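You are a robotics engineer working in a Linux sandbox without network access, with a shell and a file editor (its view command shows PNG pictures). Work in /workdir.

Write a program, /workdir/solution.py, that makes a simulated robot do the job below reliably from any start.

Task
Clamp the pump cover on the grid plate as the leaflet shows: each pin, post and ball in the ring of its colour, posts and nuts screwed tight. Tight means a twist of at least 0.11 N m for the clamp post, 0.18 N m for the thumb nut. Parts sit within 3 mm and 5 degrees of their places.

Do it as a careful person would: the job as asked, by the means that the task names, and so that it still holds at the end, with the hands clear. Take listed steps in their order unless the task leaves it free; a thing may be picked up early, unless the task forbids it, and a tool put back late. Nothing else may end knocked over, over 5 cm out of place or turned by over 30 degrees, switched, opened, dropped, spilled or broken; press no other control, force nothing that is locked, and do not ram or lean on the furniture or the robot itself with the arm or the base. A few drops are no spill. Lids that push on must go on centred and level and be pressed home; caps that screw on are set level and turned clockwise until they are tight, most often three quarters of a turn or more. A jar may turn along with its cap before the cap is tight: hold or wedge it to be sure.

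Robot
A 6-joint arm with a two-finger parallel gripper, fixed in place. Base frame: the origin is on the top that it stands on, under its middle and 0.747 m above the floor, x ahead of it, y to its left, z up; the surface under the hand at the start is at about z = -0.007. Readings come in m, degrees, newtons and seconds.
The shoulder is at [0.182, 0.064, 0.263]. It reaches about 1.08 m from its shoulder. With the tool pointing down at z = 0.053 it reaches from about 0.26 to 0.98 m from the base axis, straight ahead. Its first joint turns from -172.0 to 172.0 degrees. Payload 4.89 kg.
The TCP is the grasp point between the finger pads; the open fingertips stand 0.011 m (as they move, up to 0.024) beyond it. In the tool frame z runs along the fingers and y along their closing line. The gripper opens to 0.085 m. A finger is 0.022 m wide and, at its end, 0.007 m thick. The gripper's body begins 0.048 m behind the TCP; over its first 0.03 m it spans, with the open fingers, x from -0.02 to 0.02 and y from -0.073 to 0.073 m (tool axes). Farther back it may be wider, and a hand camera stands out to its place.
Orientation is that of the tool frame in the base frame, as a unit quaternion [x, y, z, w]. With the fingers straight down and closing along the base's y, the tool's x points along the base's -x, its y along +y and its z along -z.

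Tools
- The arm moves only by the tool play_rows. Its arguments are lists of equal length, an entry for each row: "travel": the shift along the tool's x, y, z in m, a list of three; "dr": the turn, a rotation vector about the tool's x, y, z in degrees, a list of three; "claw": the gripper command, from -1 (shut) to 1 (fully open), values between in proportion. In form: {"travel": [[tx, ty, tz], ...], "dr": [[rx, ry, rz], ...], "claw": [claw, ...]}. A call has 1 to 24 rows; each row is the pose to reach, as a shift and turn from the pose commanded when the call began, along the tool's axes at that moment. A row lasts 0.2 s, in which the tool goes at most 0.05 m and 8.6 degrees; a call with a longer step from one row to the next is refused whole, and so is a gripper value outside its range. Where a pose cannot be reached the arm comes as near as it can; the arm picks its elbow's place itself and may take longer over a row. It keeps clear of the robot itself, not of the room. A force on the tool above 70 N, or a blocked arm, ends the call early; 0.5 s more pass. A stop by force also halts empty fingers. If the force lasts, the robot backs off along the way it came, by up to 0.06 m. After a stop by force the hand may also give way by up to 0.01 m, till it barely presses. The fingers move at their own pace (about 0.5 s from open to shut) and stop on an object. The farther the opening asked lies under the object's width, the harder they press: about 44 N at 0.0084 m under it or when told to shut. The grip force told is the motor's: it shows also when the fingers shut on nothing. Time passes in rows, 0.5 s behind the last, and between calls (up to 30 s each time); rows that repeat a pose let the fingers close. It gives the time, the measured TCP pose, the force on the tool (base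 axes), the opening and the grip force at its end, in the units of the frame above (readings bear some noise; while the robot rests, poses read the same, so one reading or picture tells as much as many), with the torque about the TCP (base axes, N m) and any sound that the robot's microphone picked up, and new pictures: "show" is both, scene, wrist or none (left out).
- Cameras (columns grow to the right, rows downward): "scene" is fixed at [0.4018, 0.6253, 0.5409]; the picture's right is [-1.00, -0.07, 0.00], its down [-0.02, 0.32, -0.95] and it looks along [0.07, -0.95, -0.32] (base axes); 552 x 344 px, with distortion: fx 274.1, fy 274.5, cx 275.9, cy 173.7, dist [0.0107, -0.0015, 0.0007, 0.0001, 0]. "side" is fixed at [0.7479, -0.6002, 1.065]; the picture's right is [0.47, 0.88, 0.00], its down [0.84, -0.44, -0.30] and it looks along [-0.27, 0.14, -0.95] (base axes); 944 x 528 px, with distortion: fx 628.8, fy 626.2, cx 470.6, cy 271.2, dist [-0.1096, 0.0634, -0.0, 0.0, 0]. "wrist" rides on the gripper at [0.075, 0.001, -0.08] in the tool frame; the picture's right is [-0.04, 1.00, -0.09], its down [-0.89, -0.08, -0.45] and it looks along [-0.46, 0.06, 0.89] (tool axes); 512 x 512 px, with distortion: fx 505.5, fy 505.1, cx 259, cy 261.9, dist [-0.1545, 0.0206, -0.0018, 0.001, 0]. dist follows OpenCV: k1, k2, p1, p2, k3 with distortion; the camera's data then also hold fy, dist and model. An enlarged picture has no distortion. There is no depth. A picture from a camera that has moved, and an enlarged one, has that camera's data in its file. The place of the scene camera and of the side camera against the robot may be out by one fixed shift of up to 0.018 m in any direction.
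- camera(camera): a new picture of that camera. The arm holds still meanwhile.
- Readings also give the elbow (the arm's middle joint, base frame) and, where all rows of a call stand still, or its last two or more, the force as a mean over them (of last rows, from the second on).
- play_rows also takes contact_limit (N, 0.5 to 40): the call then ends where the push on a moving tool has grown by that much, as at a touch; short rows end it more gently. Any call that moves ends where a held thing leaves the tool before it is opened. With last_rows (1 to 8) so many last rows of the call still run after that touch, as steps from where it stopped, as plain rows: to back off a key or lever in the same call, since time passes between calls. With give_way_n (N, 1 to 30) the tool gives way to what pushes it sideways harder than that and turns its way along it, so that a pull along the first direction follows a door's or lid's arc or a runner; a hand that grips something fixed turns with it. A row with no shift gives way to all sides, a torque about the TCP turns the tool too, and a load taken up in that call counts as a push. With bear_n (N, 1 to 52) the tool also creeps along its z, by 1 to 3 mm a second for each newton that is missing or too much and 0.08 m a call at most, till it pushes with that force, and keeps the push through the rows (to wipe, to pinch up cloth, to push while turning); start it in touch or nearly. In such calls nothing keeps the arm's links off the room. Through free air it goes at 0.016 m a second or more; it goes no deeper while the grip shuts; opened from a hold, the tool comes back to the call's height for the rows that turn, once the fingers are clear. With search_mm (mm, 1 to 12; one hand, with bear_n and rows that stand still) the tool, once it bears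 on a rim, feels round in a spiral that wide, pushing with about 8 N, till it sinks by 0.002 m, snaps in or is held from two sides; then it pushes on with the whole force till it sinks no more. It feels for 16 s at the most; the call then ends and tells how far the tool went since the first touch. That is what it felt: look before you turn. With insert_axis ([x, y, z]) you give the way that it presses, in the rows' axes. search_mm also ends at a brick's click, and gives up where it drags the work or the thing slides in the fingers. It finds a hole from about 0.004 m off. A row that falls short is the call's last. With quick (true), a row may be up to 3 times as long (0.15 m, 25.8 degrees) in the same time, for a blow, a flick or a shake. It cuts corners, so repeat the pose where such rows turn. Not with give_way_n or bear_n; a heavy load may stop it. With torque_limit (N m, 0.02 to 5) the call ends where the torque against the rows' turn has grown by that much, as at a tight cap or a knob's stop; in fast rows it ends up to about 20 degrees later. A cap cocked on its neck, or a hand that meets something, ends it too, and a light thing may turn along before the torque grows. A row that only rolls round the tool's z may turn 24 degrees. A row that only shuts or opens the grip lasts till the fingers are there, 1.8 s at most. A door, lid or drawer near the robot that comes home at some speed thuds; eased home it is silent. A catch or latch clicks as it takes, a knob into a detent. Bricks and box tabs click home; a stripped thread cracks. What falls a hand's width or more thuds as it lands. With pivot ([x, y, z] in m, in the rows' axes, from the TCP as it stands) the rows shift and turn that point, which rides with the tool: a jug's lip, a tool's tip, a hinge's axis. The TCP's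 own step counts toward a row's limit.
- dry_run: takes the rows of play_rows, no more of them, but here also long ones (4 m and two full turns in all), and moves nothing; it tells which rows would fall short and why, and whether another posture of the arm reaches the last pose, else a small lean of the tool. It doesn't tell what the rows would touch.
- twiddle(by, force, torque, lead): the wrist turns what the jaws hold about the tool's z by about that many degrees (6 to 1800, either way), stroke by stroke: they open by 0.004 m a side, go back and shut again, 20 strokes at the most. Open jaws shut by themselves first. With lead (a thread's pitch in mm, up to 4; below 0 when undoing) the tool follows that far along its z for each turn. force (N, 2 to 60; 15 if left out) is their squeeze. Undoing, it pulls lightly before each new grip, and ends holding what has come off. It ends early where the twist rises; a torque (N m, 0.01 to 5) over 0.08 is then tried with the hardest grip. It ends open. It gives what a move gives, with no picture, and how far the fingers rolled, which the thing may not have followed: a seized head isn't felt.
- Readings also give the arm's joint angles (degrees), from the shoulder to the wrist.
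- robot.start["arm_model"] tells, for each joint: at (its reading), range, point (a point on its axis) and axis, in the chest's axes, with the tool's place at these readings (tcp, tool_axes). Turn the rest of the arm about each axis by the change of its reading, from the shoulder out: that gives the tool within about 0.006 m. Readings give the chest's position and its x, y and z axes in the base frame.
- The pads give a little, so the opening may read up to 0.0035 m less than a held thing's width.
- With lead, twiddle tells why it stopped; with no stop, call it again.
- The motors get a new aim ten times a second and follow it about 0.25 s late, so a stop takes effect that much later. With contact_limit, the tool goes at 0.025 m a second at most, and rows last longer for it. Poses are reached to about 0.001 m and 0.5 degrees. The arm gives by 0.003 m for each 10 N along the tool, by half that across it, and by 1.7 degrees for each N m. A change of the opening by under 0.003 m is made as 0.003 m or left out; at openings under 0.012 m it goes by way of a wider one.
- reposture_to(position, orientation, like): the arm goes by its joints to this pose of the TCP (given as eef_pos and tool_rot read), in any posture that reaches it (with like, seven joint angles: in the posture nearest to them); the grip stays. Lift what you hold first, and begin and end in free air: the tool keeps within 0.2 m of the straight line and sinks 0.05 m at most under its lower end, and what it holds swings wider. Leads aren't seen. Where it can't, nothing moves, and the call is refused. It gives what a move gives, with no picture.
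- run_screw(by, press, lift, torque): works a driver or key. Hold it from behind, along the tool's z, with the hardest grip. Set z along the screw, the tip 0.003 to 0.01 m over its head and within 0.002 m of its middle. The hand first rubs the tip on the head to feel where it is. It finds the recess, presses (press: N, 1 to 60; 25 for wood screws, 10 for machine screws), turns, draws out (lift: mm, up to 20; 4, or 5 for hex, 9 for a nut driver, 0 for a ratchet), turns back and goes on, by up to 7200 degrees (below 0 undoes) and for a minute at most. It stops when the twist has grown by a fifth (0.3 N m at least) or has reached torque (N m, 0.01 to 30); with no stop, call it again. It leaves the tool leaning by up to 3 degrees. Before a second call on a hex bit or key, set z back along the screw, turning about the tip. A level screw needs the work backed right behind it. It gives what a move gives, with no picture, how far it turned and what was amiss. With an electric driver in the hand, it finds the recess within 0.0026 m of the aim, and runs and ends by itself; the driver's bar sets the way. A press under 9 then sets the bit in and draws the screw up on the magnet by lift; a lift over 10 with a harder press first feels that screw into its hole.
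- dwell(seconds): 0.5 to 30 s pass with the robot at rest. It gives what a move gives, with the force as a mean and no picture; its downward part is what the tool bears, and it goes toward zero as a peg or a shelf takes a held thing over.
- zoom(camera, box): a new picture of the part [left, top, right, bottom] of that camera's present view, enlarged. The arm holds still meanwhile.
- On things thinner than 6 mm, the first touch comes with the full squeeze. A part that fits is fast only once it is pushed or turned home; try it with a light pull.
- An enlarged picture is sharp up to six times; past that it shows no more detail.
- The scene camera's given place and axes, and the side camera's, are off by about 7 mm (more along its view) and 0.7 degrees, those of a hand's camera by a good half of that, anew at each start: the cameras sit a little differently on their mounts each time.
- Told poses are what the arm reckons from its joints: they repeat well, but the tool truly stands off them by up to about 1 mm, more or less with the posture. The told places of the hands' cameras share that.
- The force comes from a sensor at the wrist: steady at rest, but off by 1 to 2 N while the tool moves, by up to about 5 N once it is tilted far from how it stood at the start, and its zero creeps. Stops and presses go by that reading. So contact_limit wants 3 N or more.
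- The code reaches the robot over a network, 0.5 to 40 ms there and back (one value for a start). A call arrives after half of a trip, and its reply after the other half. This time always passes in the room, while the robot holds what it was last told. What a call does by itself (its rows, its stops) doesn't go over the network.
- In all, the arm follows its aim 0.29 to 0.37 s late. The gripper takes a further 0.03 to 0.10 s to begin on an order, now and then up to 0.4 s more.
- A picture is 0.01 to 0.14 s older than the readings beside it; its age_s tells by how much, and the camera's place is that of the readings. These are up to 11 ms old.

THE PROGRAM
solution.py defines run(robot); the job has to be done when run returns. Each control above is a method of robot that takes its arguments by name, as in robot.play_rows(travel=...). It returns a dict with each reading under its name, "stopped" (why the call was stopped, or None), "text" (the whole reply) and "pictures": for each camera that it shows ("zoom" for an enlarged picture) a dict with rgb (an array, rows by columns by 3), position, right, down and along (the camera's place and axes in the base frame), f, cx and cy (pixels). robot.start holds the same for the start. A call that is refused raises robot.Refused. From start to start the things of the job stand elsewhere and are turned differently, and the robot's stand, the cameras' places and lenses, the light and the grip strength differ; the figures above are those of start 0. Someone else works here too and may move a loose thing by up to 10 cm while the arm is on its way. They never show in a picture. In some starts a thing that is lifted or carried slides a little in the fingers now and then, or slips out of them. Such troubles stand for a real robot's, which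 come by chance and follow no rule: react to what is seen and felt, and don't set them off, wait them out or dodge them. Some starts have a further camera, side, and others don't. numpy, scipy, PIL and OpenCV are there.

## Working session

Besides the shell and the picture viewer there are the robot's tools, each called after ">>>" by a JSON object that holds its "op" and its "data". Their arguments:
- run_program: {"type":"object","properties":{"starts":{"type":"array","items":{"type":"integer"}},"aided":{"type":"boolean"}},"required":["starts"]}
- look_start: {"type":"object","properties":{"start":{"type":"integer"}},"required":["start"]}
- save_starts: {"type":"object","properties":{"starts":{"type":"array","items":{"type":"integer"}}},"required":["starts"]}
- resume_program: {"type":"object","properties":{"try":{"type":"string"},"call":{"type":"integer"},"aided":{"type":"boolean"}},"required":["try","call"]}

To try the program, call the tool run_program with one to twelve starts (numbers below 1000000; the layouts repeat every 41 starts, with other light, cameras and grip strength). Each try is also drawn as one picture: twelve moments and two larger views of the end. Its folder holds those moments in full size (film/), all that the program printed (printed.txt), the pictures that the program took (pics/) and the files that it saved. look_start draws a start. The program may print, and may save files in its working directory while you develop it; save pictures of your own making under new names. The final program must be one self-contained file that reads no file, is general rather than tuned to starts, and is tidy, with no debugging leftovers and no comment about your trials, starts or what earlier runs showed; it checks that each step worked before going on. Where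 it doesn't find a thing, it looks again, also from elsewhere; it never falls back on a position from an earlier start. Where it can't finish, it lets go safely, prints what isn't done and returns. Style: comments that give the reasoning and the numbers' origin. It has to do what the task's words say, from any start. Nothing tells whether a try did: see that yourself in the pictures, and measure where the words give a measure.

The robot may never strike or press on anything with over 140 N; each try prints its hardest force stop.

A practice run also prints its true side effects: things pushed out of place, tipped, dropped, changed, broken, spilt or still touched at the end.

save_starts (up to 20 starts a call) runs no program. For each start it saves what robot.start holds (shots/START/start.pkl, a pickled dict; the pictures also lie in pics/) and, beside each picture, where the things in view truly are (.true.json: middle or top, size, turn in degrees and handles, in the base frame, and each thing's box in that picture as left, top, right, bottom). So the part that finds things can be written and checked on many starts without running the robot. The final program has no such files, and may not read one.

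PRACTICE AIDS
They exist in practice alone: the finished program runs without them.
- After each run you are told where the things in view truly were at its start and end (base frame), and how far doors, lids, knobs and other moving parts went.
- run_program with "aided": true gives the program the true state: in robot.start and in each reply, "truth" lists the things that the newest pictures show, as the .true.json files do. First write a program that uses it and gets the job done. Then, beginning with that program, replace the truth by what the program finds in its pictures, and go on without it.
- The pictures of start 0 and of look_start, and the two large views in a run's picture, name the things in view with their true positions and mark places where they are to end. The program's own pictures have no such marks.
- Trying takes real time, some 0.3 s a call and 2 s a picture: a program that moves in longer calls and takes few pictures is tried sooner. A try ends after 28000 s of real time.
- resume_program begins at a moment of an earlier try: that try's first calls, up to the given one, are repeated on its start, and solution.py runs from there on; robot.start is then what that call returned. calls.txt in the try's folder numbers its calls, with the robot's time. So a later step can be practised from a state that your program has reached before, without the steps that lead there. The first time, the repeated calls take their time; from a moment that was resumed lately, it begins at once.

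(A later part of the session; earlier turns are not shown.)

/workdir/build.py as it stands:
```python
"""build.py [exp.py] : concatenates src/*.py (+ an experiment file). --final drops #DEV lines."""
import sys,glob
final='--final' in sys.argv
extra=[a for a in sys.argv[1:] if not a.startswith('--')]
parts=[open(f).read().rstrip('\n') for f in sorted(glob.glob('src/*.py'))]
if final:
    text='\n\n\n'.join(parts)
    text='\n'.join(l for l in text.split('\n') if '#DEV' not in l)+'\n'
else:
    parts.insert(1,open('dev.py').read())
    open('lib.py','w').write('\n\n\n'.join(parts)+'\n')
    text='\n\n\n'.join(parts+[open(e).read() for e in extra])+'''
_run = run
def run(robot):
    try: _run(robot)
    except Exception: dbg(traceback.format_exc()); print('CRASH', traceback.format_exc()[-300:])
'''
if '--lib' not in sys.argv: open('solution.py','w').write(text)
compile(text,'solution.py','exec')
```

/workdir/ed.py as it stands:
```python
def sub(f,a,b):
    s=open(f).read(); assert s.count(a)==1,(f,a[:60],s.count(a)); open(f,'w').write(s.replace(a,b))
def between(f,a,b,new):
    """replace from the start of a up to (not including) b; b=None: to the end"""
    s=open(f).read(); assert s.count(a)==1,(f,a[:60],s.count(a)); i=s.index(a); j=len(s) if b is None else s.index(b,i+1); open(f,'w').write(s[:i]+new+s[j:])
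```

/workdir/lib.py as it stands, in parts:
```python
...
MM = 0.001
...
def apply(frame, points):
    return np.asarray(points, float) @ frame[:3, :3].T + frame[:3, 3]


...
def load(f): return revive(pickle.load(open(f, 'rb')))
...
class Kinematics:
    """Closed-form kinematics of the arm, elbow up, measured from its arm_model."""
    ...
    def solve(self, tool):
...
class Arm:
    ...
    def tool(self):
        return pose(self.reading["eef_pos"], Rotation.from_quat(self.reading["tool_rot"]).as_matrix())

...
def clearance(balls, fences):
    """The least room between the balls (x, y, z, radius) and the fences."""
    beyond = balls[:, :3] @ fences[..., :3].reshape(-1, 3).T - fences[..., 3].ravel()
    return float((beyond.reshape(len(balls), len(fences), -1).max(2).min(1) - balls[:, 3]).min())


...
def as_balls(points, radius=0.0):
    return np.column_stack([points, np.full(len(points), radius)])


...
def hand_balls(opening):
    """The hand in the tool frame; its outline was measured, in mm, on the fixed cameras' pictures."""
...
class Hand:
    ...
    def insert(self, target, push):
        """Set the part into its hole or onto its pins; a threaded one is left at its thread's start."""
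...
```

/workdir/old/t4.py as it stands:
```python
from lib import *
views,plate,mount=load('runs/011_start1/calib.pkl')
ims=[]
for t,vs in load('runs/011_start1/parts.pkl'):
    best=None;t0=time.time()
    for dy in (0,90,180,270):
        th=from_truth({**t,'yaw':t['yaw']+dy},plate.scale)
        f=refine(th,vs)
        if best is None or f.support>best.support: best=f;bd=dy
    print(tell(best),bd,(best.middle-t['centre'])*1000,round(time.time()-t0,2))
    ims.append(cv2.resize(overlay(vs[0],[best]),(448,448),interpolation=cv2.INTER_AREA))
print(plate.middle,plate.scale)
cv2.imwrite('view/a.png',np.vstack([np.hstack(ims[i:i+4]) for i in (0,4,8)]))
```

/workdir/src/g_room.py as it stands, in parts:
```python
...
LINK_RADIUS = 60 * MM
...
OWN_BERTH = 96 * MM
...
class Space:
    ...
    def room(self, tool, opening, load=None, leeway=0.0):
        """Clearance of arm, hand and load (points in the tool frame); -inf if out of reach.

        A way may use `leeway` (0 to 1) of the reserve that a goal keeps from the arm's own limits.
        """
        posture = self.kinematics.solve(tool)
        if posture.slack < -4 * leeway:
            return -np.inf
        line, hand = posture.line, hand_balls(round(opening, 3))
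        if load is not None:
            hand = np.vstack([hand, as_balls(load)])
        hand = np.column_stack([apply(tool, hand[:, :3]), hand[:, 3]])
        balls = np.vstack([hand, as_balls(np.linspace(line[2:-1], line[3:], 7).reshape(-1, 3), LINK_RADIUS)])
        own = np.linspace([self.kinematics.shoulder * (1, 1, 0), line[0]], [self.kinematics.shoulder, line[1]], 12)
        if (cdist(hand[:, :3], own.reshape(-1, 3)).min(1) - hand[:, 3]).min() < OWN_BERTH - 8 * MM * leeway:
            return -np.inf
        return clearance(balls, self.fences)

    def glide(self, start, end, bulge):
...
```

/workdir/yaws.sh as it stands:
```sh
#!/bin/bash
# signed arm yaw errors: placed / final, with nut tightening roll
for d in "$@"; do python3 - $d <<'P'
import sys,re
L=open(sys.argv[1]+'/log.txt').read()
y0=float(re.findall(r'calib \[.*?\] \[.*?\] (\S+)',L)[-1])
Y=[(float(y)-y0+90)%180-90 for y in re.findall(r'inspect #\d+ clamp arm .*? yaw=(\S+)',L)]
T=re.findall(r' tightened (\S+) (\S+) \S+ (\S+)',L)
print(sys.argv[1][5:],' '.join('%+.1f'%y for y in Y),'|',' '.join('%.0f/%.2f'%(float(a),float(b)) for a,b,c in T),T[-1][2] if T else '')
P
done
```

```bash
cd /workdir; for d in runs/030_*; do echo "## $d"; grep -E "^(MESS|SETBACK|aside|drag|cannot|dry)" $d/log.txt | cut -c1-190; done; ./yaws.sh runs/030_* 2>&1 | cut -c1-200
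```

```text
## runs/030_start13
dry would fall short: row 14, 15, 16, 17, 18 (row 14: the arm would meet the robot's body; short by 0.019 m and 3.0 degrees; no clear posture reaches the last pose from here; it does with th
MESS #1 nut o=[595.8 -13.2  -2.7] tilt=0.0 yaw=95.4 sup=0.00 #1 nut o=[596.6 -23.7  14.1] tilt=90.0 yaw=-60.0 sup=0.00
MESS #4 nut o=[601.  -21.3   9.6] tilt=90.0 yaw=-57.3 sup=0.00 None
MESS #5 clamp arm o=[742.3 -72.6  -2.3] tilt=0.0 yaw=8.0 sup=0.00 #5 clamp arm o=[ 770.6 -198.3    8.4] tilt=90.0 yaw=-90.0 sup=0.00
MESS drag #8 red post o=[296.8 -59.6   8.4] tilt=90.0 yaw=-66.3 sup=0.00
aside #40 clamp arm o=[ 770.2 -197.5    6.6] tilt=90.0 yaw=-90.4 sup=0.00 -> #40 clamp arm o=[747.9 -61.9   7.9] tilt=40.0 yaw=-90.0 sup=0.00 (0.004, 0.012) 15.000000050623498
## runs/030_start48
MESS #1 nut o=[ 623.  -192.    -1.9] tilt=0.0 yaw=-131.1 sup=0.00 #1 nut o=[ 652.1 -242.3   15.1] tilt=90.0 yaw=-30.0 sup=0.00
MESS #4 nut o=[ 654.3 -239.8    9.9] tilt=90.0 yaw=-30.1 sup=0.00 None
MESS #5 clamp arm o=[ 571.1 -236.6   -1.7] tilt=0.0 yaw=-143.7 sup=0.00 None
MESS drag #6 red post o=[ 355.  -212.9    9. ] tilt=90.0 yaw=31.0 sup=0.00
## runs/030_start50
dry would fall short: row 10, 11, 12, 13 (row 10: the arm would meet the robot's body; short by 0.024 m and 3.0 degrees; no clear posture reaches the last pose from here; it does with the to
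MESS #1 nut o=[877.9 -33.9  -4.9] tilt=0.0 yaw=-179.4 sup=0.00 #1 nut o=[ 665.6 -182.7   12. ] tilt=90.0 yaw=-90.0 sup=0.00
MESS setback the nut is not in the fingers
aside #8 red post o=[587.1  47.7   6. ] tilt=90.0 yaw=9.3 sup=0.00 -> #8 red post o=[626.3 130.1   5.3] tilt=90.0 yaw=0.0 sup=0.00 (0.004, 0.012) 21.090609654406922
aside #49 nut o=[768.5 -87.9  13.1] tilt=180.0 yaw=-125.0 sup=0.00 -> #49 nut o=[ 644.2 -210.7   12. ] tilt=90.0 yaw=60.0 sup=0.00 (0.004, 0.012) 29.99999333951243
SETBACK the nut is not in the fingers
aside #54 nut o=[ 640.1 -161.4   12.3] tilt=180.0 yaw=165.0 sup=0.00 -> #54 nut o=[ 612.  -196.9   12. ] tilt=90.0 yaw=-0.0 sup=0.00 (0.004, 0.012) 29.99960368767494
## runs/030_start55
MESS #1 nut o=[ 773.5 -190.7   -1.9] tilt=0.0 yaw=15.3 sup=0.00 #1 nut o=[ 700.5 -233.6   15.1] tilt=90.0 yaw=30.0 sup=0.00
MESS #4 nut o=[ 698.6 -229.3   10.4] tilt=90.0 yaw=28.8 sup=0.00 #4 nut o=[ 708.5 -229.    23.2] tilt=180.0 yaw=30.0 sup=0.00
MESS #7 clamp arm o=[ 611.3 -236.6   -1.7] tilt=0.0 yaw=-88.4 sup=0.00 #7 clamp arm o=[ 664.1 -323.4    9.3] tilt=90.0 yaw=-90.0 sup=0.00
MESS drag #10 red post o=[ 517.6 -233.3    9. ] tilt=90.0 yaw=71.3 sup=0.00
aside #17 red post o=[ 519.6 -233.9    8.2] tilt=90.0 yaw=71.4 sup=0.00 -> #17 red post o=[ 625.8 -266.9    8.3] tilt=90.0 yaw=0.0 sup=0.00 (0.004, 0.012) 1.841065422929595e-05
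aside #25 ball o=[ 433.6 -269.9    7.1] tilt=90.0 yaw=88.0 sup=0.00 -> #25 ball o=[ 429.2 -219.8   11.9] tilt=90.0 yaw=0.0 sup=0.00 (0.004, 0.012) 6.164931544731292e-05
aside #48 clamp arm o=[ 663.1 -322.9    7.1] tilt=90.0 yaw=-89.9 sup=0.00 -> #48 clamp arm o=[ 625.4 -247.     8.9] tilt=40.0 yaw=-0.0 sup=0.00 (0.004, 0.012) 15.000009805645911
aside #64 nut o=[ 708.8 -228.6   16.1] tilt=180.0 yaw=101.6 sup=0.00 -> #64 nut o=[ 685.6 -317.5   15.1] tilt=90.0 yaw=90.0 sup=0.00 (0.004, 0.012) 30.000000010092617
## runs/030_start60
MESS #1 nut o=[ 829.9 -129.4   -4.4] tilt=0.0 yaw=-54.7 sup=0.00 #1 nut o=[ 705.2 -273.6   11.5] tilt=90.0 yaw=-60.0 sup=0.00
MESS #4 nut o=[ 709.5 -272.3    6.6] tilt=90.0 yaw=-60.2 sup=0.00 None
MESS #5 clamp arm o=[644.3 -10.1  -3.9] tilt=0.0 yaw=-0.3 sup=0.00 None
MESS drag #6 red post o=[361.2 -43.    6.6] tilt=90.0 yaw=-59.3 sup=0.00
SETBACK the red post is no longer where it was
## runs/030_start82
MESS #1 nut o=[ 471.8 -330.9   -7.2] tilt=0.0 yaw=122.7 sup=0.00 #1 nut o=[ 464.1 -305.2    9.5] tilt=90.0 yaw=60.0 sup=0.00
MESS #4 nut o=[ 467.8 -307.7    5.4] tilt=90.0 yaw=60.6 sup=0.00 #4 nut o=[ 468.5 -297.5   17.4] tilt=180.0 yaw=0.0 sup=0.00
MESS #7 clamp arm o=[ 541.7 -449.8   -6.6] tilt=0.0 yaw=143.7 sup=0.00 #7 clamp arm o=[ 517.5 -452.8    3.9] tilt=90.0 yaw=-0.0 sup=0.00
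MESS drag #10 red post o=[ 286.8 -643.1    3.6] tilt=90.0 yaw=103.6 sup=0.00
aside #12 green post o=[ 314.6 -798.6    3.4] tilt=90.0 yaw=169.7 sup=0.00 -> #12 green post o=[ 400.4 -221.9    2.9] tilt=90.0 yaw=0.0 sup=0.00 (0.004, 0.012) 1.2692257719825012e-05
aside #45 clamp arm o=[ 518.2 -451.6    2.1] tilt=90.0 yaw=0.4 sup=0.00 -> #45 clamp arm o=[ 502.2 -429.9    3.6] tilt=40.0 yaw=-90.0 sup=0.00 (0.004, 0.012) 14.999999207557488
aside #56 nut o=[ 468.  -296.4   11. ] tilt=180.0 yaw=93.7 sup=0.00 -> #56 nut o=[ 468.5 -288.7    9.6] tilt=90.0 yaw=-90.0 sup=0.00 (0.004, 0.012) 30.000000002392913
030_start13 +2.2 +0.9 +1.5 -2.5 | 8/0.30 2/0.37 6/0.31 9/0.27 29.5
030_start48 +0.8 +0.8 -0.8 -0.5 | 2/0.41 7/0.44 2/0.28 2/0.31 36.3
030_start50 +0.8 +0.5 +0.1 +0.0 | 1/0.47 2/0.50 2/0.28 4/0.32 71.1
030_start55 +0.9 +2.0 -0.6 +0.9 | 2/0.29 5/0.29 17/0.27 5/0.36 62.4
030_start60 +0.8 +0.8 -0.8 -0.2 | 3/0.28 2/0.30 4/0.28 4/0.29 48.5
030_start82 +1.3 +1.0 +1.0 +0.8 | 6/0.43 6/0.40 2/0.31 1/0.31 86.8
```

View /workdir/runs/030_start48/film.png

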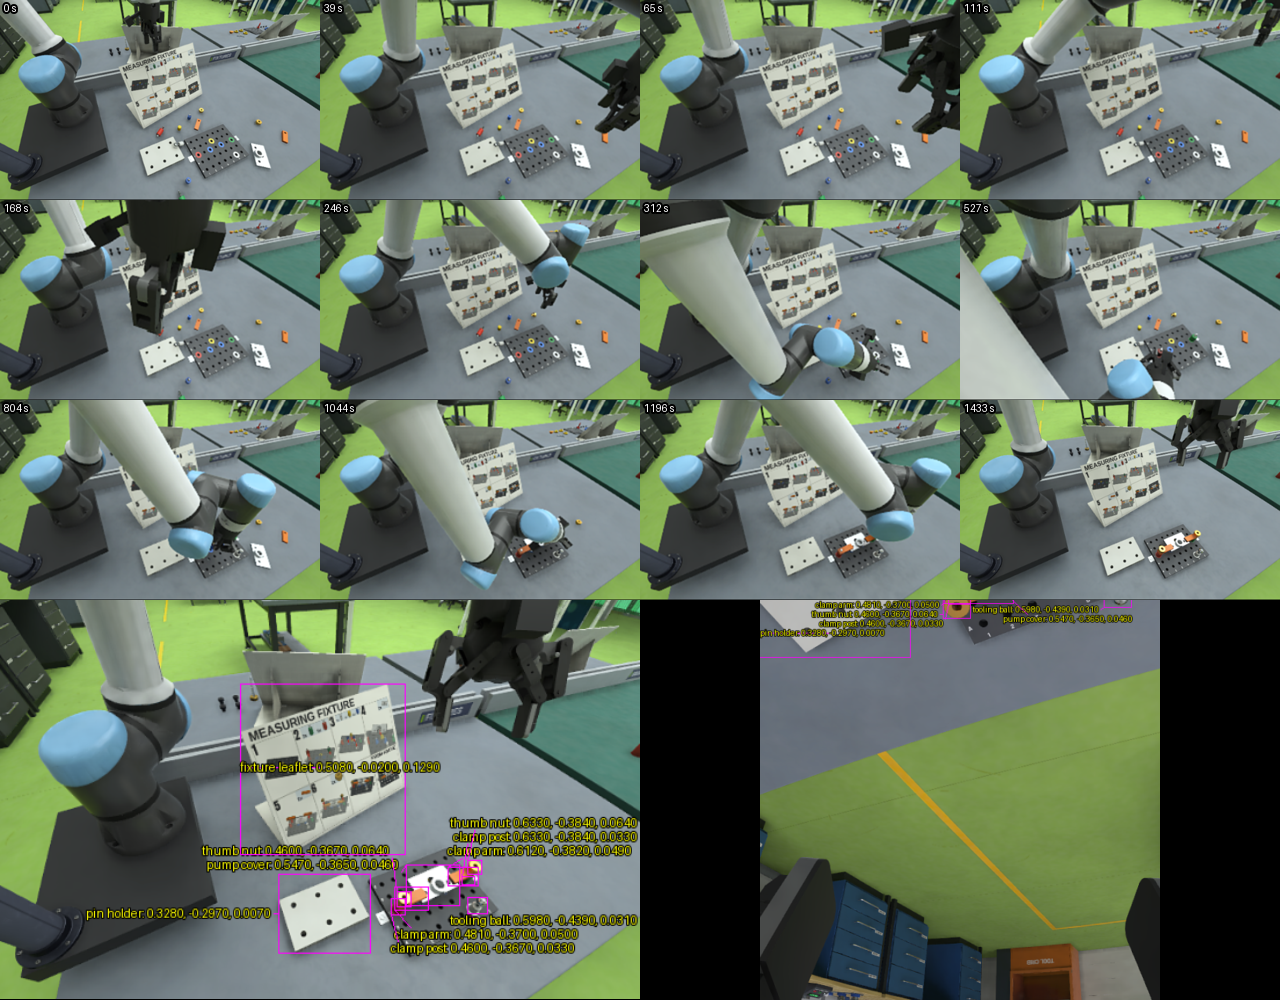

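```bash
cd /workdir; ls runs/030_start48/film; python3 - <<'E'
import cv2,glob,numpy as np
fs=sorted(glob.glob('runs/030_start48/film/*'))
a=cv2.imread(fs[0],0); H,W=a.shape; print(a.shape)
k=W/640
x0,y0,x1,y1=[int(v*k) for v in (255,130,330,215)]
for f in fs:
    b=cv2.imread(f,0)
    if b.shape!=a.shape: continue
    r=cv2.matchTemplate(b[y0-15:y1+15,x0-15:x1+15],a[y0:y1,x0:x1],cv2.TM_CCOEFF_NORMED); _,m,_,l=cv2.minMaxLoc(r); print(f[-22:],round(m,2),l[0]-15,l[1]-15)
E
head -30 runs/030_start48/log.txt | cut -c1-200; head -30 runs/030_start48/calls.txt | cut -c1-200
```

```text
00_0s.png
01_39s.png
02_65s.png
03_111s.png
04_168s.png
05_246s.png
06_312s.png
07_527s.png
08_804s.png
09_1044s.png
10_1196s.png
11_1433s.png
(400, 640)
start48/film/00_0s.png 1.0 0 0
tart48/film/01_39s.png 0.97 0 0
tart48/film/02_65s.png 0.98 0 0
art48/film/03_111s.png 0.97 0 0
art48/film/04_168s.png 0.05 -4 0
art48/film/05_246s.png 0.95 0 0
art48/film/06_312s.png 0.97 0 0
art48/film/07_527s.png 0.98 0 0
art48/film/08_804s.png 0.45 0 0
rt48/film/09_1044s.png 0.46 2 -2
rt48/film/10_1196s.png 0.97 2 -2
rt48/film/11_1433s.png 0.98 2 -2
calib [35, 35, 33, 33, 15, 14] [ 0.5466 -0.3762  0.0114] -5.706405111289331 0.9642549421975238 1.2442459002302841e-05
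spot [ 0.8321 -0.3847  0.0114] #0 nut o=[ 830.5 -383.1   -1.1] tilt=1.1 yaw=0.0 sup=0.72 [('rest pin', 0.24), ('clamp arm', 0.18), ('nut', 0.72)]
spot [ 0.6252 -0.1932  0.0114] #0 nut o=[ 623.2 -193.4   -1.7] tilt=2.9 yaw=-0.0 sup=0.72 [('rest pin', 0.26), ('clamp arm', 0.28), ('nut', 0.72)]
spot [ 0.8933 -0.4762  0.0114] #0 clamp arm o=[ 893.2 -481.    -1. ] tilt=1.5 yaw=-150.8 sup=0.93 [('clamp arm', 0.93)]
spot [ 0.3859 -0.2748  0.0114] #0 holder o=[ 328.3 -296.4   -2.1] tilt=0.0 yaw=175.5 sup=0.00 [('clamp arm', 0.93)]
spot [ 0.66   -0.4981  0.0114] #0 cover o=[ 679.8 -480.5   -2.4] tilt=0.1 yaw=-130.9 sup=0.88 [('ball', 0.3), ('cover', 0.88)]
spot [ 0.4555 -0.2315  0.0114] #0 rest pin o=[ 456.8 -232.2    8.2] tilt=0.4 yaw=-0.0 sup=0.92 [('rest pin', 0.92)]
spot [ 0.5709 -0.233   0.0114] #0 clamp arm o=[ 572.  -238.    -3.2] tilt=3.5 yaw=-143.9 sup=0.68 [('clamp arm', 0.68)]
spot [ 0.352  -0.2111  0.0114] #0 red post o=[ 355.3 -213.9    8.2] tilt=91.2 yaw=31.1 sup=0.68 [('red post', 0.68), ('red post', 0.55)]
spot [ 0.5386 -0.2046  0.0114] #0 locating pin o=[ 534.7 -204.     8.7] tilt=0.3 yaw=-0.0 sup=0.82 [('locating pin', 0.82)]
spot [ 0.366  -0.4235  0.0114] #0 locating pin o=[ 367.1 -423.4    8.2] tilt=0.3 yaw=-0.0 sup=0.82 [('locating pin', 0.82)]
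spot [ 0.3232 -0.4494  0.0114] #0 green post o=[ 318.2 -481.7    7.9] tilt=91.2 yaw=83.2 sup=0.69 [('green post', 0.69)]
spot [ 0.4237 -0.2986  0.0114] #0 ball o=[ 431.8 -296.5    6. ] tilt=64.3 yaw=176.3 sup=0.68 [('ball', 0.39), ('ball', 0.68)]
measured #1 nut o=[ 623.  -192.    -1.9] tilt=0.5 yaw=0.0 sup=0.90 [-0.2362  0.8822 -0.1846]
MESS #1 nut o=[ 623.  -192.    -1.9] tilt=0.0 yaw=-131.1 sup=0.00 #1 nut o=[ 652.1 -242.3   15.1] tilt=90.0 yaw=-30.0 sup=0.00
 hover #2 nut o=[ 622.6 -191.8   -1.9] tilt=0.0 yaw=-131.1 sup=0.72 [-0.3708  0.274   0.    ]
    [222s] {'contact_limit': 5} [ 634.2 -187.8   28.1] F [0.2, -0.9, 1.1] op 0.032 
    [224s] {'contact_limit': 5} [ 634.2 -187.2   24.1] F [0.1, -0.7, 0.9] op 0.032 
 lowered [-0.3299  0.4729 -0.0827]
 gripped 0.0248 0.024395650037597354 35.9
    [226s] {'contact_limit': 20} [ 634.3 -187.2   34.3] F [0.0, -0.3, 0.3] op 0.0248 
 in hand [ 0.0652 -0.0596  0.0608] [-0.0039 -0.1238  0.0038] 0.6111111111111112
 over [-0.1951  0.0629  2.485 ]
    [238s] {'contact_limit': 4} [ 674.7 -255.1   23.1] F [-1.2, 0.1, -2.1] op 0.0248 
 touched [-0.0951  0.2629 -4.415 ]
 push [0.1661 0.1457 0.1827]
measured #4 nut o=[ 654.3 -239.8    9.8] tilt=89.7 yaw=-30.1 sup=0.74 [ 2.2239  2.4582 -5.2477]
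MESS #4 nut o=[ 654.3 -239.8    9.9] tilt=90.0 yaw=-30.1 sup=0.00 None
measured #5 clamp arm o=[ 571.2 -236.7   -1.6] tilt=1.4 yaw=-143.7 sup=0.92 [-0.6827  1.1006  1.2287]
MESS #5 clamp arm o=[ 571.1 -236.6   -1.7] tilt=0.0 yaw=-143.7 sup=0.00 None
1 1.1 s play_rows
2 4.2 s play_rows
3 4.2 s camera
4 6.8 s play_rows
5 6.9 s camera
6 12.4 s play_rows
7 13.4 s play_rows
8 13.5 s camera
9 15.9 s play_rows
10 15.9 s camera
11 18.4 s play_rows
12 18.4 s camera
13 20.9 s play_rows
14 20.9 s camera
15 26.3 s play_rows
16 26.3 s zoom
17 30.0 s play_rows
18 30.0 s zoom
19 34.0 s play_rows
20 34.1 s zoom
21 34.7 s dry_run
22 38.7 s play_rows
23 38.7 s zoom
24 39.5 s dry_run
25 44.9 s play_rows
26 48.2 s play_rows
27 48.2 s zoom
28 52.9 s play_rows
29 52.9 s zoom
30 54.8 s dry_run
```

```bash
cd /workdir; awk '/=== (ball|rest|loc|cover|clamp)/{p=1} /=== nut/{p=0} p' runs/030_start48/log.txt | grep -E "===|fetch|measured|inspect|SETB|cannot|dry" | cut -c1-170; ls runs/030_start48/pics | sed -n '1,3p;$p'; grep -nE "zoom|camera" runs/030_start48/calls.txt | awk '$2>790 && $2<1060' | cut -d: -f2 | tr '\n' ';'
```

```text
=== ball attempt 0 at 672s, real 452s
measured #18 ball o=[ 431.7 -295.9    6.9] tilt=63.3 yaw=176.7 sup=0.77 [0.0079 0.4573 1.2174]
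fetch #18 ball o=[ 431.7 -295.9    6.9] tilt=63.3 yaw=176.7 sup=0.00 gap 0.008 tilt 33.269506831174006 cost 25.01175849805843
inspect #21 ball o=[ 598.1 -439.7   11.8] tilt=0.0 yaw=0.0 sup=0.83 [-0.2503 -0.0869  0.4119] 0.0
=== rest pin attempt 0 at 730s, real 492s
measured #22 rest pin o=[ 456.4 -231.7    8.2] tilt=0.2 yaw=-0.0 sup=0.94 [-0.3633  0.4362  0.0213]
fetch #22 rest pin o=[ 456.4 -231.7    8.2] tilt=0.0 yaw=110.3 sup=0.00 gap 0.012 tilt 0.0 cost 1.3092228274055628e-17
inspect #25 rest pin o=[ 549.3 -347.7   11.5] tilt=0.0 yaw=-0.0 sup=0.92 [-0.1555 -0.2124  0.0905] 0.0
=== locating pin attempt 0 at 776s, real 522s
measured #26 locating pin o=[ 366.8 -422.9    8.5] tilt=0.2 yaw=-0.0 sup=0.94 [-0.3259  0.5331  0.2624]
fetch #26 locating pin o=[ 366.8 -422.8    8.5] tilt=0.0 yaw=113.3 sup=0.00 gap 0.012 tilt 0.0 cost 2.4420822056457663e-17
inspect #29 locating pin o=[ 517.9 -373.2   11.6] tilt=0.0 yaw=0.0 sup=0.87 [0.1623 0.188  0.1522] 0.0
=== locating pin attempt 0 at 831s, real 559s
measured #30 locating pin o=[ 534.2 -203.5    8.8] tilt=0.2 yaw=-0.0 sup=0.93 [-0.4908  0.5342  0.0811]
fetch #30 locating pin o=[ 534.2 -203.4    8.8] tilt=0.0 yaw=124.3 sup=0.00 gap 0.012 tilt 0.0 cost 4.856607075410383e-18
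inspect #33 locating pin o=[ 575.5 -378.8   11.5] tilt=0.0 yaw=0.0 sup=0.85 [0.1112 0.2869 0.0857] 0.0
=== cover attempt 0 at 884s, real 593s
measured #34 cover o=[ 679.4 -480.1   -2.3] tilt=0.2 yaw=-131.0 sup=0.90 [-0.4515  0.4464  0.0743]
fetch #34 cover o=[ 679.4 -480.1   -2.3] tilt=0.0 yaw=-131.0 sup=0.00 gap 0.011999999999999997 tilt 0.0 cost 2.6175938615492275e-08
inspect #37 cover o=[ 546.4 -376.6   32.2] tilt=0.0 yaw=-5.6 sup=0.87 [-0.1712 -0.3507 -0.4201] 0.09123710546975872
=== clamp arm attempt 0 at 927s, real 627s
measured #38 clamp arm o=[ 571.1 -236.2   -2.4] tilt=0.4 yaw=-143.6 sup=0.90 [ 0.027   0.33   -0.6501]
fetch #38 clamp arm o=[ 571.1 -236.3   -2.4] tilt=0.0 yaw=-143.6 sup=0.00 gap 0.012 tilt 3.4150945850063763e-06 cost 3.600005807054485
inspect #41 clamp arm o=[ 632.4 -384.7   45.1] tilt=0.0 yaw=175.1 sup=0.80 [-0.5287  0.162   0.9287] 0.8229180928448727
=== clamp arm attempt 0 at 966s, real 651s
measured #42 clamp arm o=[ 892.8 -480.8   -1.6] tilt=0.7 yaw=-151.1 sup=0.93 [-0.4029  0.1909 -0.491 ]
fetch #42 clamp arm o=[ 892.8 -480.8   -1.5] tilt=0.0 yaw=-151.1 sup=0.00 gap 0.012 tilt 14.999990416456042 cost 26.48543035554564
inspect #45 clamp arm o=[ 460.6 -367.7   44.9] tilt=0.0 yaw=-4.9 sup=0.86 [ 0.3793 -0.1088  0.7111] 0.7723336403572034
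000_scene.json
000_scene.png
000_side.json
569_zoom.png
298 792.1 s zoom;306 805.2 s zoom;317 827.9 s zoom;319 830.6 s zoom;321 834.3 s zoom;323 837.2 s zoom;326 847.1 s zoom;333 859.1 s zoom;345 881.3 s zoom;347 884.0 s zoom;349 887.9 s zoom;351 892.2 s zoom;353 897.3 s zoom;361 911.0 s zoom;369 923.8 s zoom;371 926.9 s zoom;373 931.7 s zoom;375 934.6 s zoom;377 939.5 s zoom;384 948.8 s zoom;392 962.9 s zoom;394 966.4 s zoom;396 970.7 s zoom;398 975.2 s zoom;401 983.4 s zoom;410 997.6 s zoom;418 1011.4 s zoom;420 1014.9 s zoom;422 1018.8 s zoom;424 1021.9 s zoom;426 1026.2 s zoom;434 1039.4 s zoom;443 1056.6 s zoom;
```

```bash
cd /workdir; sed -n 1,62p src/h_find.py; cat ut.py
```

```text
# ------------------------------------------------------------ finding things

def stereo_points(views):
    """Points of printed matter, from features matched between neighbouring views."""
    sift, matcher = cv2.SIFT_create(contrastThreshold=0.02), cv2.BFMatcher()
    features = [(view, *sift.detectAndCompute(cv2.cvtColor(view.rgb, cv2.COLOR_RGB2GRAY), None))
                for view in views]
    clouds = [np.zeros((0, 3))]
    for (a, keys_a, codes_a), (b, keys_b, codes_b) in zip(features, features[1:]):
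        if min(len(keys_a), len(keys_b)) < 2:
            continue
        pixels = np.reshape([(keys_a[best.queryIdx].pt, keys_b[best.trainIdx].pt)
                             for best, second in matcher.knnMatch(codes_a, codes_b, 2)
                             if best.distance < 0.8 * second.distance], (-1, 2, 2))
        rays = np.stack([a.rays(pixels[:, 0]), b.rays(pixels[:, 1])], 1)
        points = meeting_point(np.array([a.eye, b.eye]), rays)
        clouds.append(points[np.linalg.norm(a.project(points) - pixels[:, 0], axis=1) < 2.0])
    return np.vstack(clouds)


def leaflet_fence(views, plate, side):
    """A fence round the leaning sheet that stands on this side (+1 or -1) of the plate, or None."""
    points = stereo_points(views)
    x, y, z = apply(inverse(plate.frame), points).T
    points = points[(abs(x) < 0.6) & (side * y > 0.1) & (side * y < 0.6) & (z > 0) & (z < HIGH)]
    if len(points) < 40:
        return None
    sheet = points[:0]
    for a, b, c in np.random.default_rng(0).choice(points, (400, 3)):
        normal = unit(np.cross(b - a, c - a))
        near = points[abs((points - a) @ normal) < 4 * MM]
        if length(normal) > 0.5 and abs(normal[2]) < 0.8 and len(near) > len(sheet):
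            sheet = near
    if len(sheet) < 40:
        return None
    sheet = sheet[(cdist(sheet, sheet) < 0.03).sum(1) >= 4]  # lone points are mismatches
    normal = np.linalg.svd(sheet - sheet.mean(0), full_matrices=False)[2][2]
    normal *= np.sign(normal @ (views[0].eye - sheet[0]))
    face = frame_along(sheet.mean(0), normal)  # its x runs down the sheet
    local = apply(inverse(face), sheet)
    border = 15 * MM  # blank paper round the print
    foot = (plate.table - face[2, 3]) / face[2, 0]
    corners = apply(face, box_points((local[:, 0].min() - border, foot),
                                     (local[:, 1].min() - border, local[:, 1].max() + border), (0, 0)))
    behind = corners - 0.3 * heading(bearing(normal))  # the stand and the bench's back rail
    DBG['leaf'] = sheet, corners  #DEV
    return fence(np.vstack([corners, behind]), bearing(normal), max(0, 90 - angle_between(normal, UP)), 3 * MM)


def silhouettes(view, hulls, margin=4):
    """A mask of the pixels that these convex point sets cover, widened by a few pixels."""
    mask = np.zeros(view.rgb.shape[:2], np.uint8)
    for points in hulls:
        cv2.fillConvexPoly(mask, cv2.convexHull(view.project(points).round().astype(np.int32)), 1)
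    return cv2.dilate(mask, np.ones((2 * margin + 1,) * 2)) > 0


def unexplained_slopes(view, plate, things):
    """The picture's gradients, less those of the plate's markings and of the known things."""
    rings = plate.around_holes(RING_RADIUS)[sum(plate.rings.values(), [])]
    known = silhouettes(view, [*rings, *(hull for thing in things for hull in thing.hulls)])
    # Between the holes the plate is plain; its lettered border and its lugs at least have no colour.
from lib import *
DBG['echo']=1
def sheet(ims,cols,size,out='view/a.png',labels=None):
    rows=(len(ims)+cols-1)//cols; S=np.zeros((rows*size,cols*size,3),np.uint8)
    for i,im in enumerate(ims):
        k=size/max(im.shape[:2]); im=cv2.resize(im,None,fx=k,fy=k,interpolation=cv2.INTER_AREA)[:size,:size]
        if im.ndim==2: im=np.dstack([im]*3)
        im=np.ascontiguousarray(im)
        if labels:
            cv2.putText(im,str(labels[i]),(2,12),0,0.42,(0,0,0),3); cv2.putText(im,str(labels[i]),(2,12),0,0.42,(0,255,255),1)
        S[i//cols*size:i//cols*size+im.shape[0],i%cols*size:i%cols*size+im.shape[1]]=im
    cv2.imwrite(out,S)
bgr=lambda v: np.ascontiguousarray(v.rgb[...,::-1]).copy()
import glob,re
FILES={int(re.search(r'start(\d+)',f).group(1)):f for f in sorted(glob.glob('runs/*/data.pkl')) if '016_start51' not in f}
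def topview(b,extra=(),k=900,span=None):
    """map of a bench: x up, y left"""
    pl=b.plate; im=np.full((620,1100,3),235,np.uint8)
    def P(p):
        q=apply(inverse(pl.frame),p); return np.column_stack([550+q[:,0]*k,330-q[:,1]*k]).round().astype(np.int32)
    col={'red post':(0,0,220),'green post':(0,160,0),'locating pin':(220,60,0),'rest pin':(0,210,230),'ball':(120,120,120),'nut':(30,140,170),'clamp arm':(0,120,255),'cover':(170,170,170),'plate':(60,60,60),'holder':(255,255,255)}
    x,y=np.meshgrid((np.arange(1100)-550)/k,(330-np.arange(620))/k); G=apply(pl.frame,np.dstack([x,y,0*x]))
    for f in b.screens: im[(G@f[:,:3].T-f[:,3]).max(-1)<0]=(200,200,170)
    for t in b.others():
        for h in t.hulls: cv2.fillConvexPoly(im,cv2.convexHull(P(h)),col[t.kind]); cv2.polylines(im,[cv2.convexHull(P(h))],True,(0,0,0))
    cv2.circle(im,tuple(P(np.zeros((1,3)))[0].tolist()),8,(255,0,255),-1)
    for e in extra:
        for p in P(e): cv2.circle(im,tuple(p.tolist()),1,(255,0,255),-1)
    return im
```

```bash
cd /workdir; ls runs/030_start48/*.pkl | grep -v /o0 | head -3; ls runs/030_start48 | grep -v "^o0\|spot"; cat > /tmp/q.py <<'E'
import sys; sys.path.insert(0,'/workdir')
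from ut import *
d='runs/030_start48/'
S=load(sorted(glob.glob(d+'survey*.pkl'))[0]); F=S['screens'][1]
K=Kinematics(pickle.load(open('shots/0/start.pkl','rb'))); print(K.shoulder,K.side_step,K.upper_arm,K.forearm,K.wrist_step,K.hand); print(F[[0,3,6,9,12,24]])
for n in range(27,49):
    for v in load(d+f'o{n:03d}.pkl')[0]:
        p=K.solve(v.tool); L=p.line
        h=hand_balls(round(v.opening,3)); h=np.column_stack([apply(v.tool,h[:,:3]),h[:,3]])
        print(n,np.round(v.tool[:3,3]*1000),np.round(p.angles),[round(clearance(as_balls(np.linspace(a,b,20)),F[None])*1000) for a,b in zip(L,L[1:])],round(clearance(h,F[None])*1000))
E
python3 /tmp/q.py
```

```text
runs/030_start48/spot104.pkl
runs/030_start48/spot114.pkl
runs/030_start48/spot123.pkl
calls.txt
film
film.png
log.txt
pics
printed.txt
solution.py
survey84.pkl
[ 0.06   -0.0001  0.2629] 0.13403277708002256 0.42500357166306973 0.39197505608696875 0.09998968117415688 0.24209334869170437
[[ 0.1486 -0.9889  0.      0.2002]
 [ 0.9889  0.1486  0.      0.7247]
 [-0.1486  0.9889  0.      0.2638]
 [-0.9889 -0.1486  0.     -0.287 ]
 [ 0.1284 -0.8548  0.5027  0.172 ]
 [ 0.      0.      1.      0.2695]]
27 [ 367. -423.   67.] [-69.  27. 120. 147.  90.  -2.] [95, 371, 353, 309, 309] 222
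28 [ 517. -374.   71.] [-52.  33. 109. 142.  90. 128.] [101, 350, 334, 295, 295] 217
29 [ 520. -382.  130.] [-53.  27. 106. 133.  90. 127.] [103, 371, 345, 332, 332] 235
29 [ 462. -383.  131.] [-70.  22. 128. 161. 118. 113.] [95, 388, 332, 276, 276] 226
30 [ 536. -213.  128.] [-39.  20. 119. 139.  90. 141.] [120, 393, 270, 200, 200] 91
30 [ 479. -213.  128.] [-57.  15. 145. 178. 115. 127.] [103, 404, 215, 134, 134] 81
31 [ 534. -204.   67.] [-38.  27. 122. 149.  90.  17.] [117, 373, 242, 162, 162] 60
32 [ 575. -379.   70.] [-48.  38. 100. 137.  90. 132.] [101, 330, 335, 310, 310] 229
33 [ 577. -387.  130.] [-49.  32.  97. 130.  90. 131.] [104, 352, 340, 346, 346] 247
33 [ 520. -389.  130.] [-64.  26. 121. 161. 117. 119.] [97, 375, 333, 292, 292] 238
34 [ 688. -495.  115.] [-48.  51.  65. 117.  90. 133.] [89, 276, 340, 444, 444] 345
34 [ 695. -485.  114.] [-47.  52.  64. 116.  90.  43.] [88, 273, 338, 439, 439] 339
35 [ 679. -480.   55.] [-48.  54.  69. 123.  90. -22.] [85, 276, 340, 403, 403] 323
36 [ 547. -375.   96.] [ -50.   33.  104.  136.   90. -149.] [103, 352, 336, 314, 314] 246
37 [ 539. -371.  148.] [ -50.   27.  103.  130.   90. -150.] [105, 373, 342, 337, 337] 273
37 [ 551. -444.  149.] [ -58.   45.   69.   86.  101. -160.] [92, 311, 377, 516, 516] 337
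38 [ 547. -248.  109.] [ -41.   24.  115.  140.   90. -140.] [115, 380, 285, 220, 220] 150
38 [ 560. -322.  108.] [ -52.   38.   88.  100.  104. -154.] [99, 327, 353, 395, 395] 214
39 [ 556. -247.   43.] [-40.  33. 115. 148.  90. -77.] [111, 349, 265, 189, 189] 97
40 [ 615. -383.  103.] [-46.  38.  92. 130.  90. -41.] [103, 328, 332, 338, 338] 254
41 [ 614. -372.  155.] [-46.  33.  92. 125.  90. -40.] [106, 350, 332, 355, 355] 251
41 [ 614. -357.  155.] [-43.  30. 100. 139.  86.  21.] [110, 362, 317, 301, 301] 221
42 [ 873. -466.  112.] [-37.  73.  26. 107.  85.  28.] [44, 200, 281, 410, 410] 325
42 [ 853. -489.  109.] [-42.  74.  21.  99.  99. -67.] [42, 228, 300, 471, 471] 360
43 [ 864. -498.   48.] [-44.  80.  19. 105. 104. 108.] [34, 219, 291, 451, 451] 362
44 [ 493. -368.  104.] [-50.  32. 102. 122.  80. -44.] [104, 356, 338, 327, 327] 229
45 [ 478. -364.  155.] [-55.  20. 112. 132.  90. -50.] [104, 392, 343, 322, 322] 227
45 [ 476. -349.  155.] [-54.  17. 121. 148.  89.  11.] [106, 399, 312, 267, 267] 196
46 [ 667. -239.  119.] [-33.  34.  96. 131.  90.  32.] [120, 345, 292, 240, 240] 129
46 [ 692. -291.  120.] [-40.  51.  62.  85. 102.  22.] [89, 260, 317, 398, 398] 199
47 [ 678. -253.   50.] [-33.  66.  45.  66.  88.  -2.] [56, 191, 278, 331, 331] 123
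48 [ 616. -384.  103.] [-59.  41. 115. 184. 127. -50.] [94, 316, 300, 255, 255] 236
```

```bash
cd /workdir; export OMP_NUM_THREADS=1 OPENBLAS_NUM_THREADS=1; cat > /tmp/q.py <<'E'
import sys; sys.path.insert(0,'/workdir')
from ut import *
K=Kinematics(pickle.load(open('shots/0/start.pkl','rb')))
for d in sorted(glob.glob('runs/02[89]_*')+glob.glob('runs/030_*')):
    S=load(sorted(glob.glob(d+'/survey*.pkl'))[0]); F=S['screens'][1]; R=[]
    for f in sorted(glob.glob(d+'/o0*.pkl')):
        for v in load(f)[0]:
            L=K.solve(v.tool).line
            R.append((round(clearance(as_balls(np.linspace(L[0],L[1],20)),F[None])*1000),round(clearance(as_balls(L[:1]),F[None])*1000),f[-7:-4]))
    print(d,sorted(R)[:5],min(r[1] for r in R))
E
python3 /tmp/q.py
```

```text
runs/028_start42 [(122, 370, '044'), (225, 341, '045'), (242, 341, '044'), (259, 259, '008'), (259, 259, '011')] 259
runs/028_start43 [(311, 427, '005'), (320, 386, '042'), (326, 369, '043'), (330, 369, '042'), (338, 361, '046')] 356
runs/028_start44 [(128, 128, '005'), (128, 128, '005'), (128, 128, '009'), (128, 128, '012'), (128, 128, '014')] 128
runs/028_start45 [(46, 183, '053'), (57, 170, '044'), (74, 149, '044'), (77, 154, '045'), (81, 161, '054')] 103
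runs/028_start46 [(96, 241, '050'), (114, 229, '051'), (132, 214, '050'), (140, 226, '034'), (145, 228, '033')] 155
runs/028_start47 [(132, 239, '040'), (149, 223, '041'), (158, 215, '040'), (162, 212, '053'), (162, 214, '052')] 170
runs/029_start50 [(172, 197, '003'), (176, 177, '001'), (177, 179, '001'), (177, 214, '004'), (178, 178, '002')] 177
runs/029_start51 [(67, 67, '002'), (67, 67, '013'), (67, 67, '014'), (67, 67, '021'), (67, 67, '022')] 67
runs/029_start53 [(168, 308, '026'), (168, 310, '026'), (170, 309, '027'), (241, 331, '018'), (253, 340, '006')] 308
runs/029_start56 [(161, 295, '035'), (165, 257, '044'), (166, 287, '052'), (167, 259, '043'), (169, 257, '043')] 196
runs/029_start57 [(116, 177, '036'), (119, 208, '045'), (120, 199, '039'), (123, 177, '035'), (123, 194, '028')] 130
runs/029_start59 [(109, 254, '040'), (139, 228, '049'), (139, 228, '050'), (148, 224, '054'), (151, 247, '041')] 200
runs/029_start84 [(306, 427, '005'), (325, 368, '035'), (340, 361, '040'), (341, 360, '041'), (341, 369, '034')] 356
runs/029_start93 [(162, 280, '039'), (169, 278, '038'), (176, 300, '042'), (196, 247, '005'), (201, 201, '011')] 201
runs/030_start13 [(173, 299, '036'), (196, 275, '056'), (198, 309, '042'), (200, 278, '010'), (201, 284, '037')] 214
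runs/030_start48 [(34, 122, '043'), (42, 124, '042'), (44, 132, '042'), (55, 138, '003'), (56, 138, '047')] 94
runs/030_start50 [(81, 251, '032'), (95, 223, '036'), (98, 232, '041'), (101, 220, '037'), (105, 235, '040')] 176
runs/030_start55 [(87, 280, '003'), (115, 232, '056'), (120, 273, '006'), (123, 218, '009'), (125, 220, '066')] 185
runs/030_start60 [(175, 356, '054'), (181, 341, '002'), (197, 357, '053'), (200, 354, '053'), (202, 315, '037')] 248
runs/030_start82 [(277, 323, '033'), (285, 333, '038'), (291, 328, '034'), (291, 333, '037'), (295, 328, '013')] 323
```

```bash
cd /workdir; export OMP_NUM_THREADS=1 OPENBLAS_NUM_THREADS=1; python3 - <<'E'
from ed import *
sub('src/g_room.py','''        if (cdist(hand[:, :3], own.reshape(-1, 3)).min(1) - hand[:, 3]).min() < OWN_BERTH - 8 * MM * leeway:
            return -np.inf
        return clearance(balls, self.fences)
''','''        berth = (cdist(hand[:, :3], own.reshape(-1, 3)).min(1) - hand[:, 3]).min() - OWN_BERTH
        # The upper arm hardly strays from its way, so it need only just clear what stands by the shoulder.
        upper_arm = clearance(as_balls(np.linspace(line[0], line[1], 10)[2:], LINK_RADIUS), self.fences)
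        return clearance(balls, self.fences) if min(berth, upper_arm) > -8 * MM * leeway else -np.inf
''')
E
python3 build.py; timeout 500 python3 t4.py | grep -v '^fetch\|^aside' | cut -c1-420
```

```text
41 8s PARK | green:30/60 g12 c17 h64 | red p:30/60 g12 c39 h65 | locat:15/15 g12 c4 h80 | locat:15/15 g12 c4 h95
43 11s green:15/15 g12 c4 h50 | PARK | green:45/45 g12 c39 h67 | red p:61/30 g12 c121 h70 | locat:45/45 g12 c44 h65multiprocessing.pool.RemoteTraceback: 
"""
Traceback (most recent call last):
  File "/workdir/t4.py", line 34, in job
    try: F.fetch(seat)
         ~~~~~~~^^^^^^
  File "/workdir/lib.py", line 1996, in fetch
    self.dislodge(part)
    ~~~~~~~~~~~~~^^^^^^
  File "/workdir/lib.py", line 1960, in dislodge
    self.hand.drag(part)
    ^^^^^^^^^^^^^^
AttributeError: 'FakeHand' object has no attribute 'drag'
"""

The above exception was the direct cause of the following exception:

Traceback (most recent call last):
  File "/workdir/t4.py", line 40, in <module>
    for l in Pool(2).imap(job,list(map(int,sys.argv[1:])) or list(FILES)): print(l)
             ~~~~~~~~~~~~^^^^^^^^^^^^^^^^^^^^^^^^^^^^^^^^^^^^^^^^^^^^^^^^
AttributeError: 'FakeHand' object has no attribute 'drag'
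```

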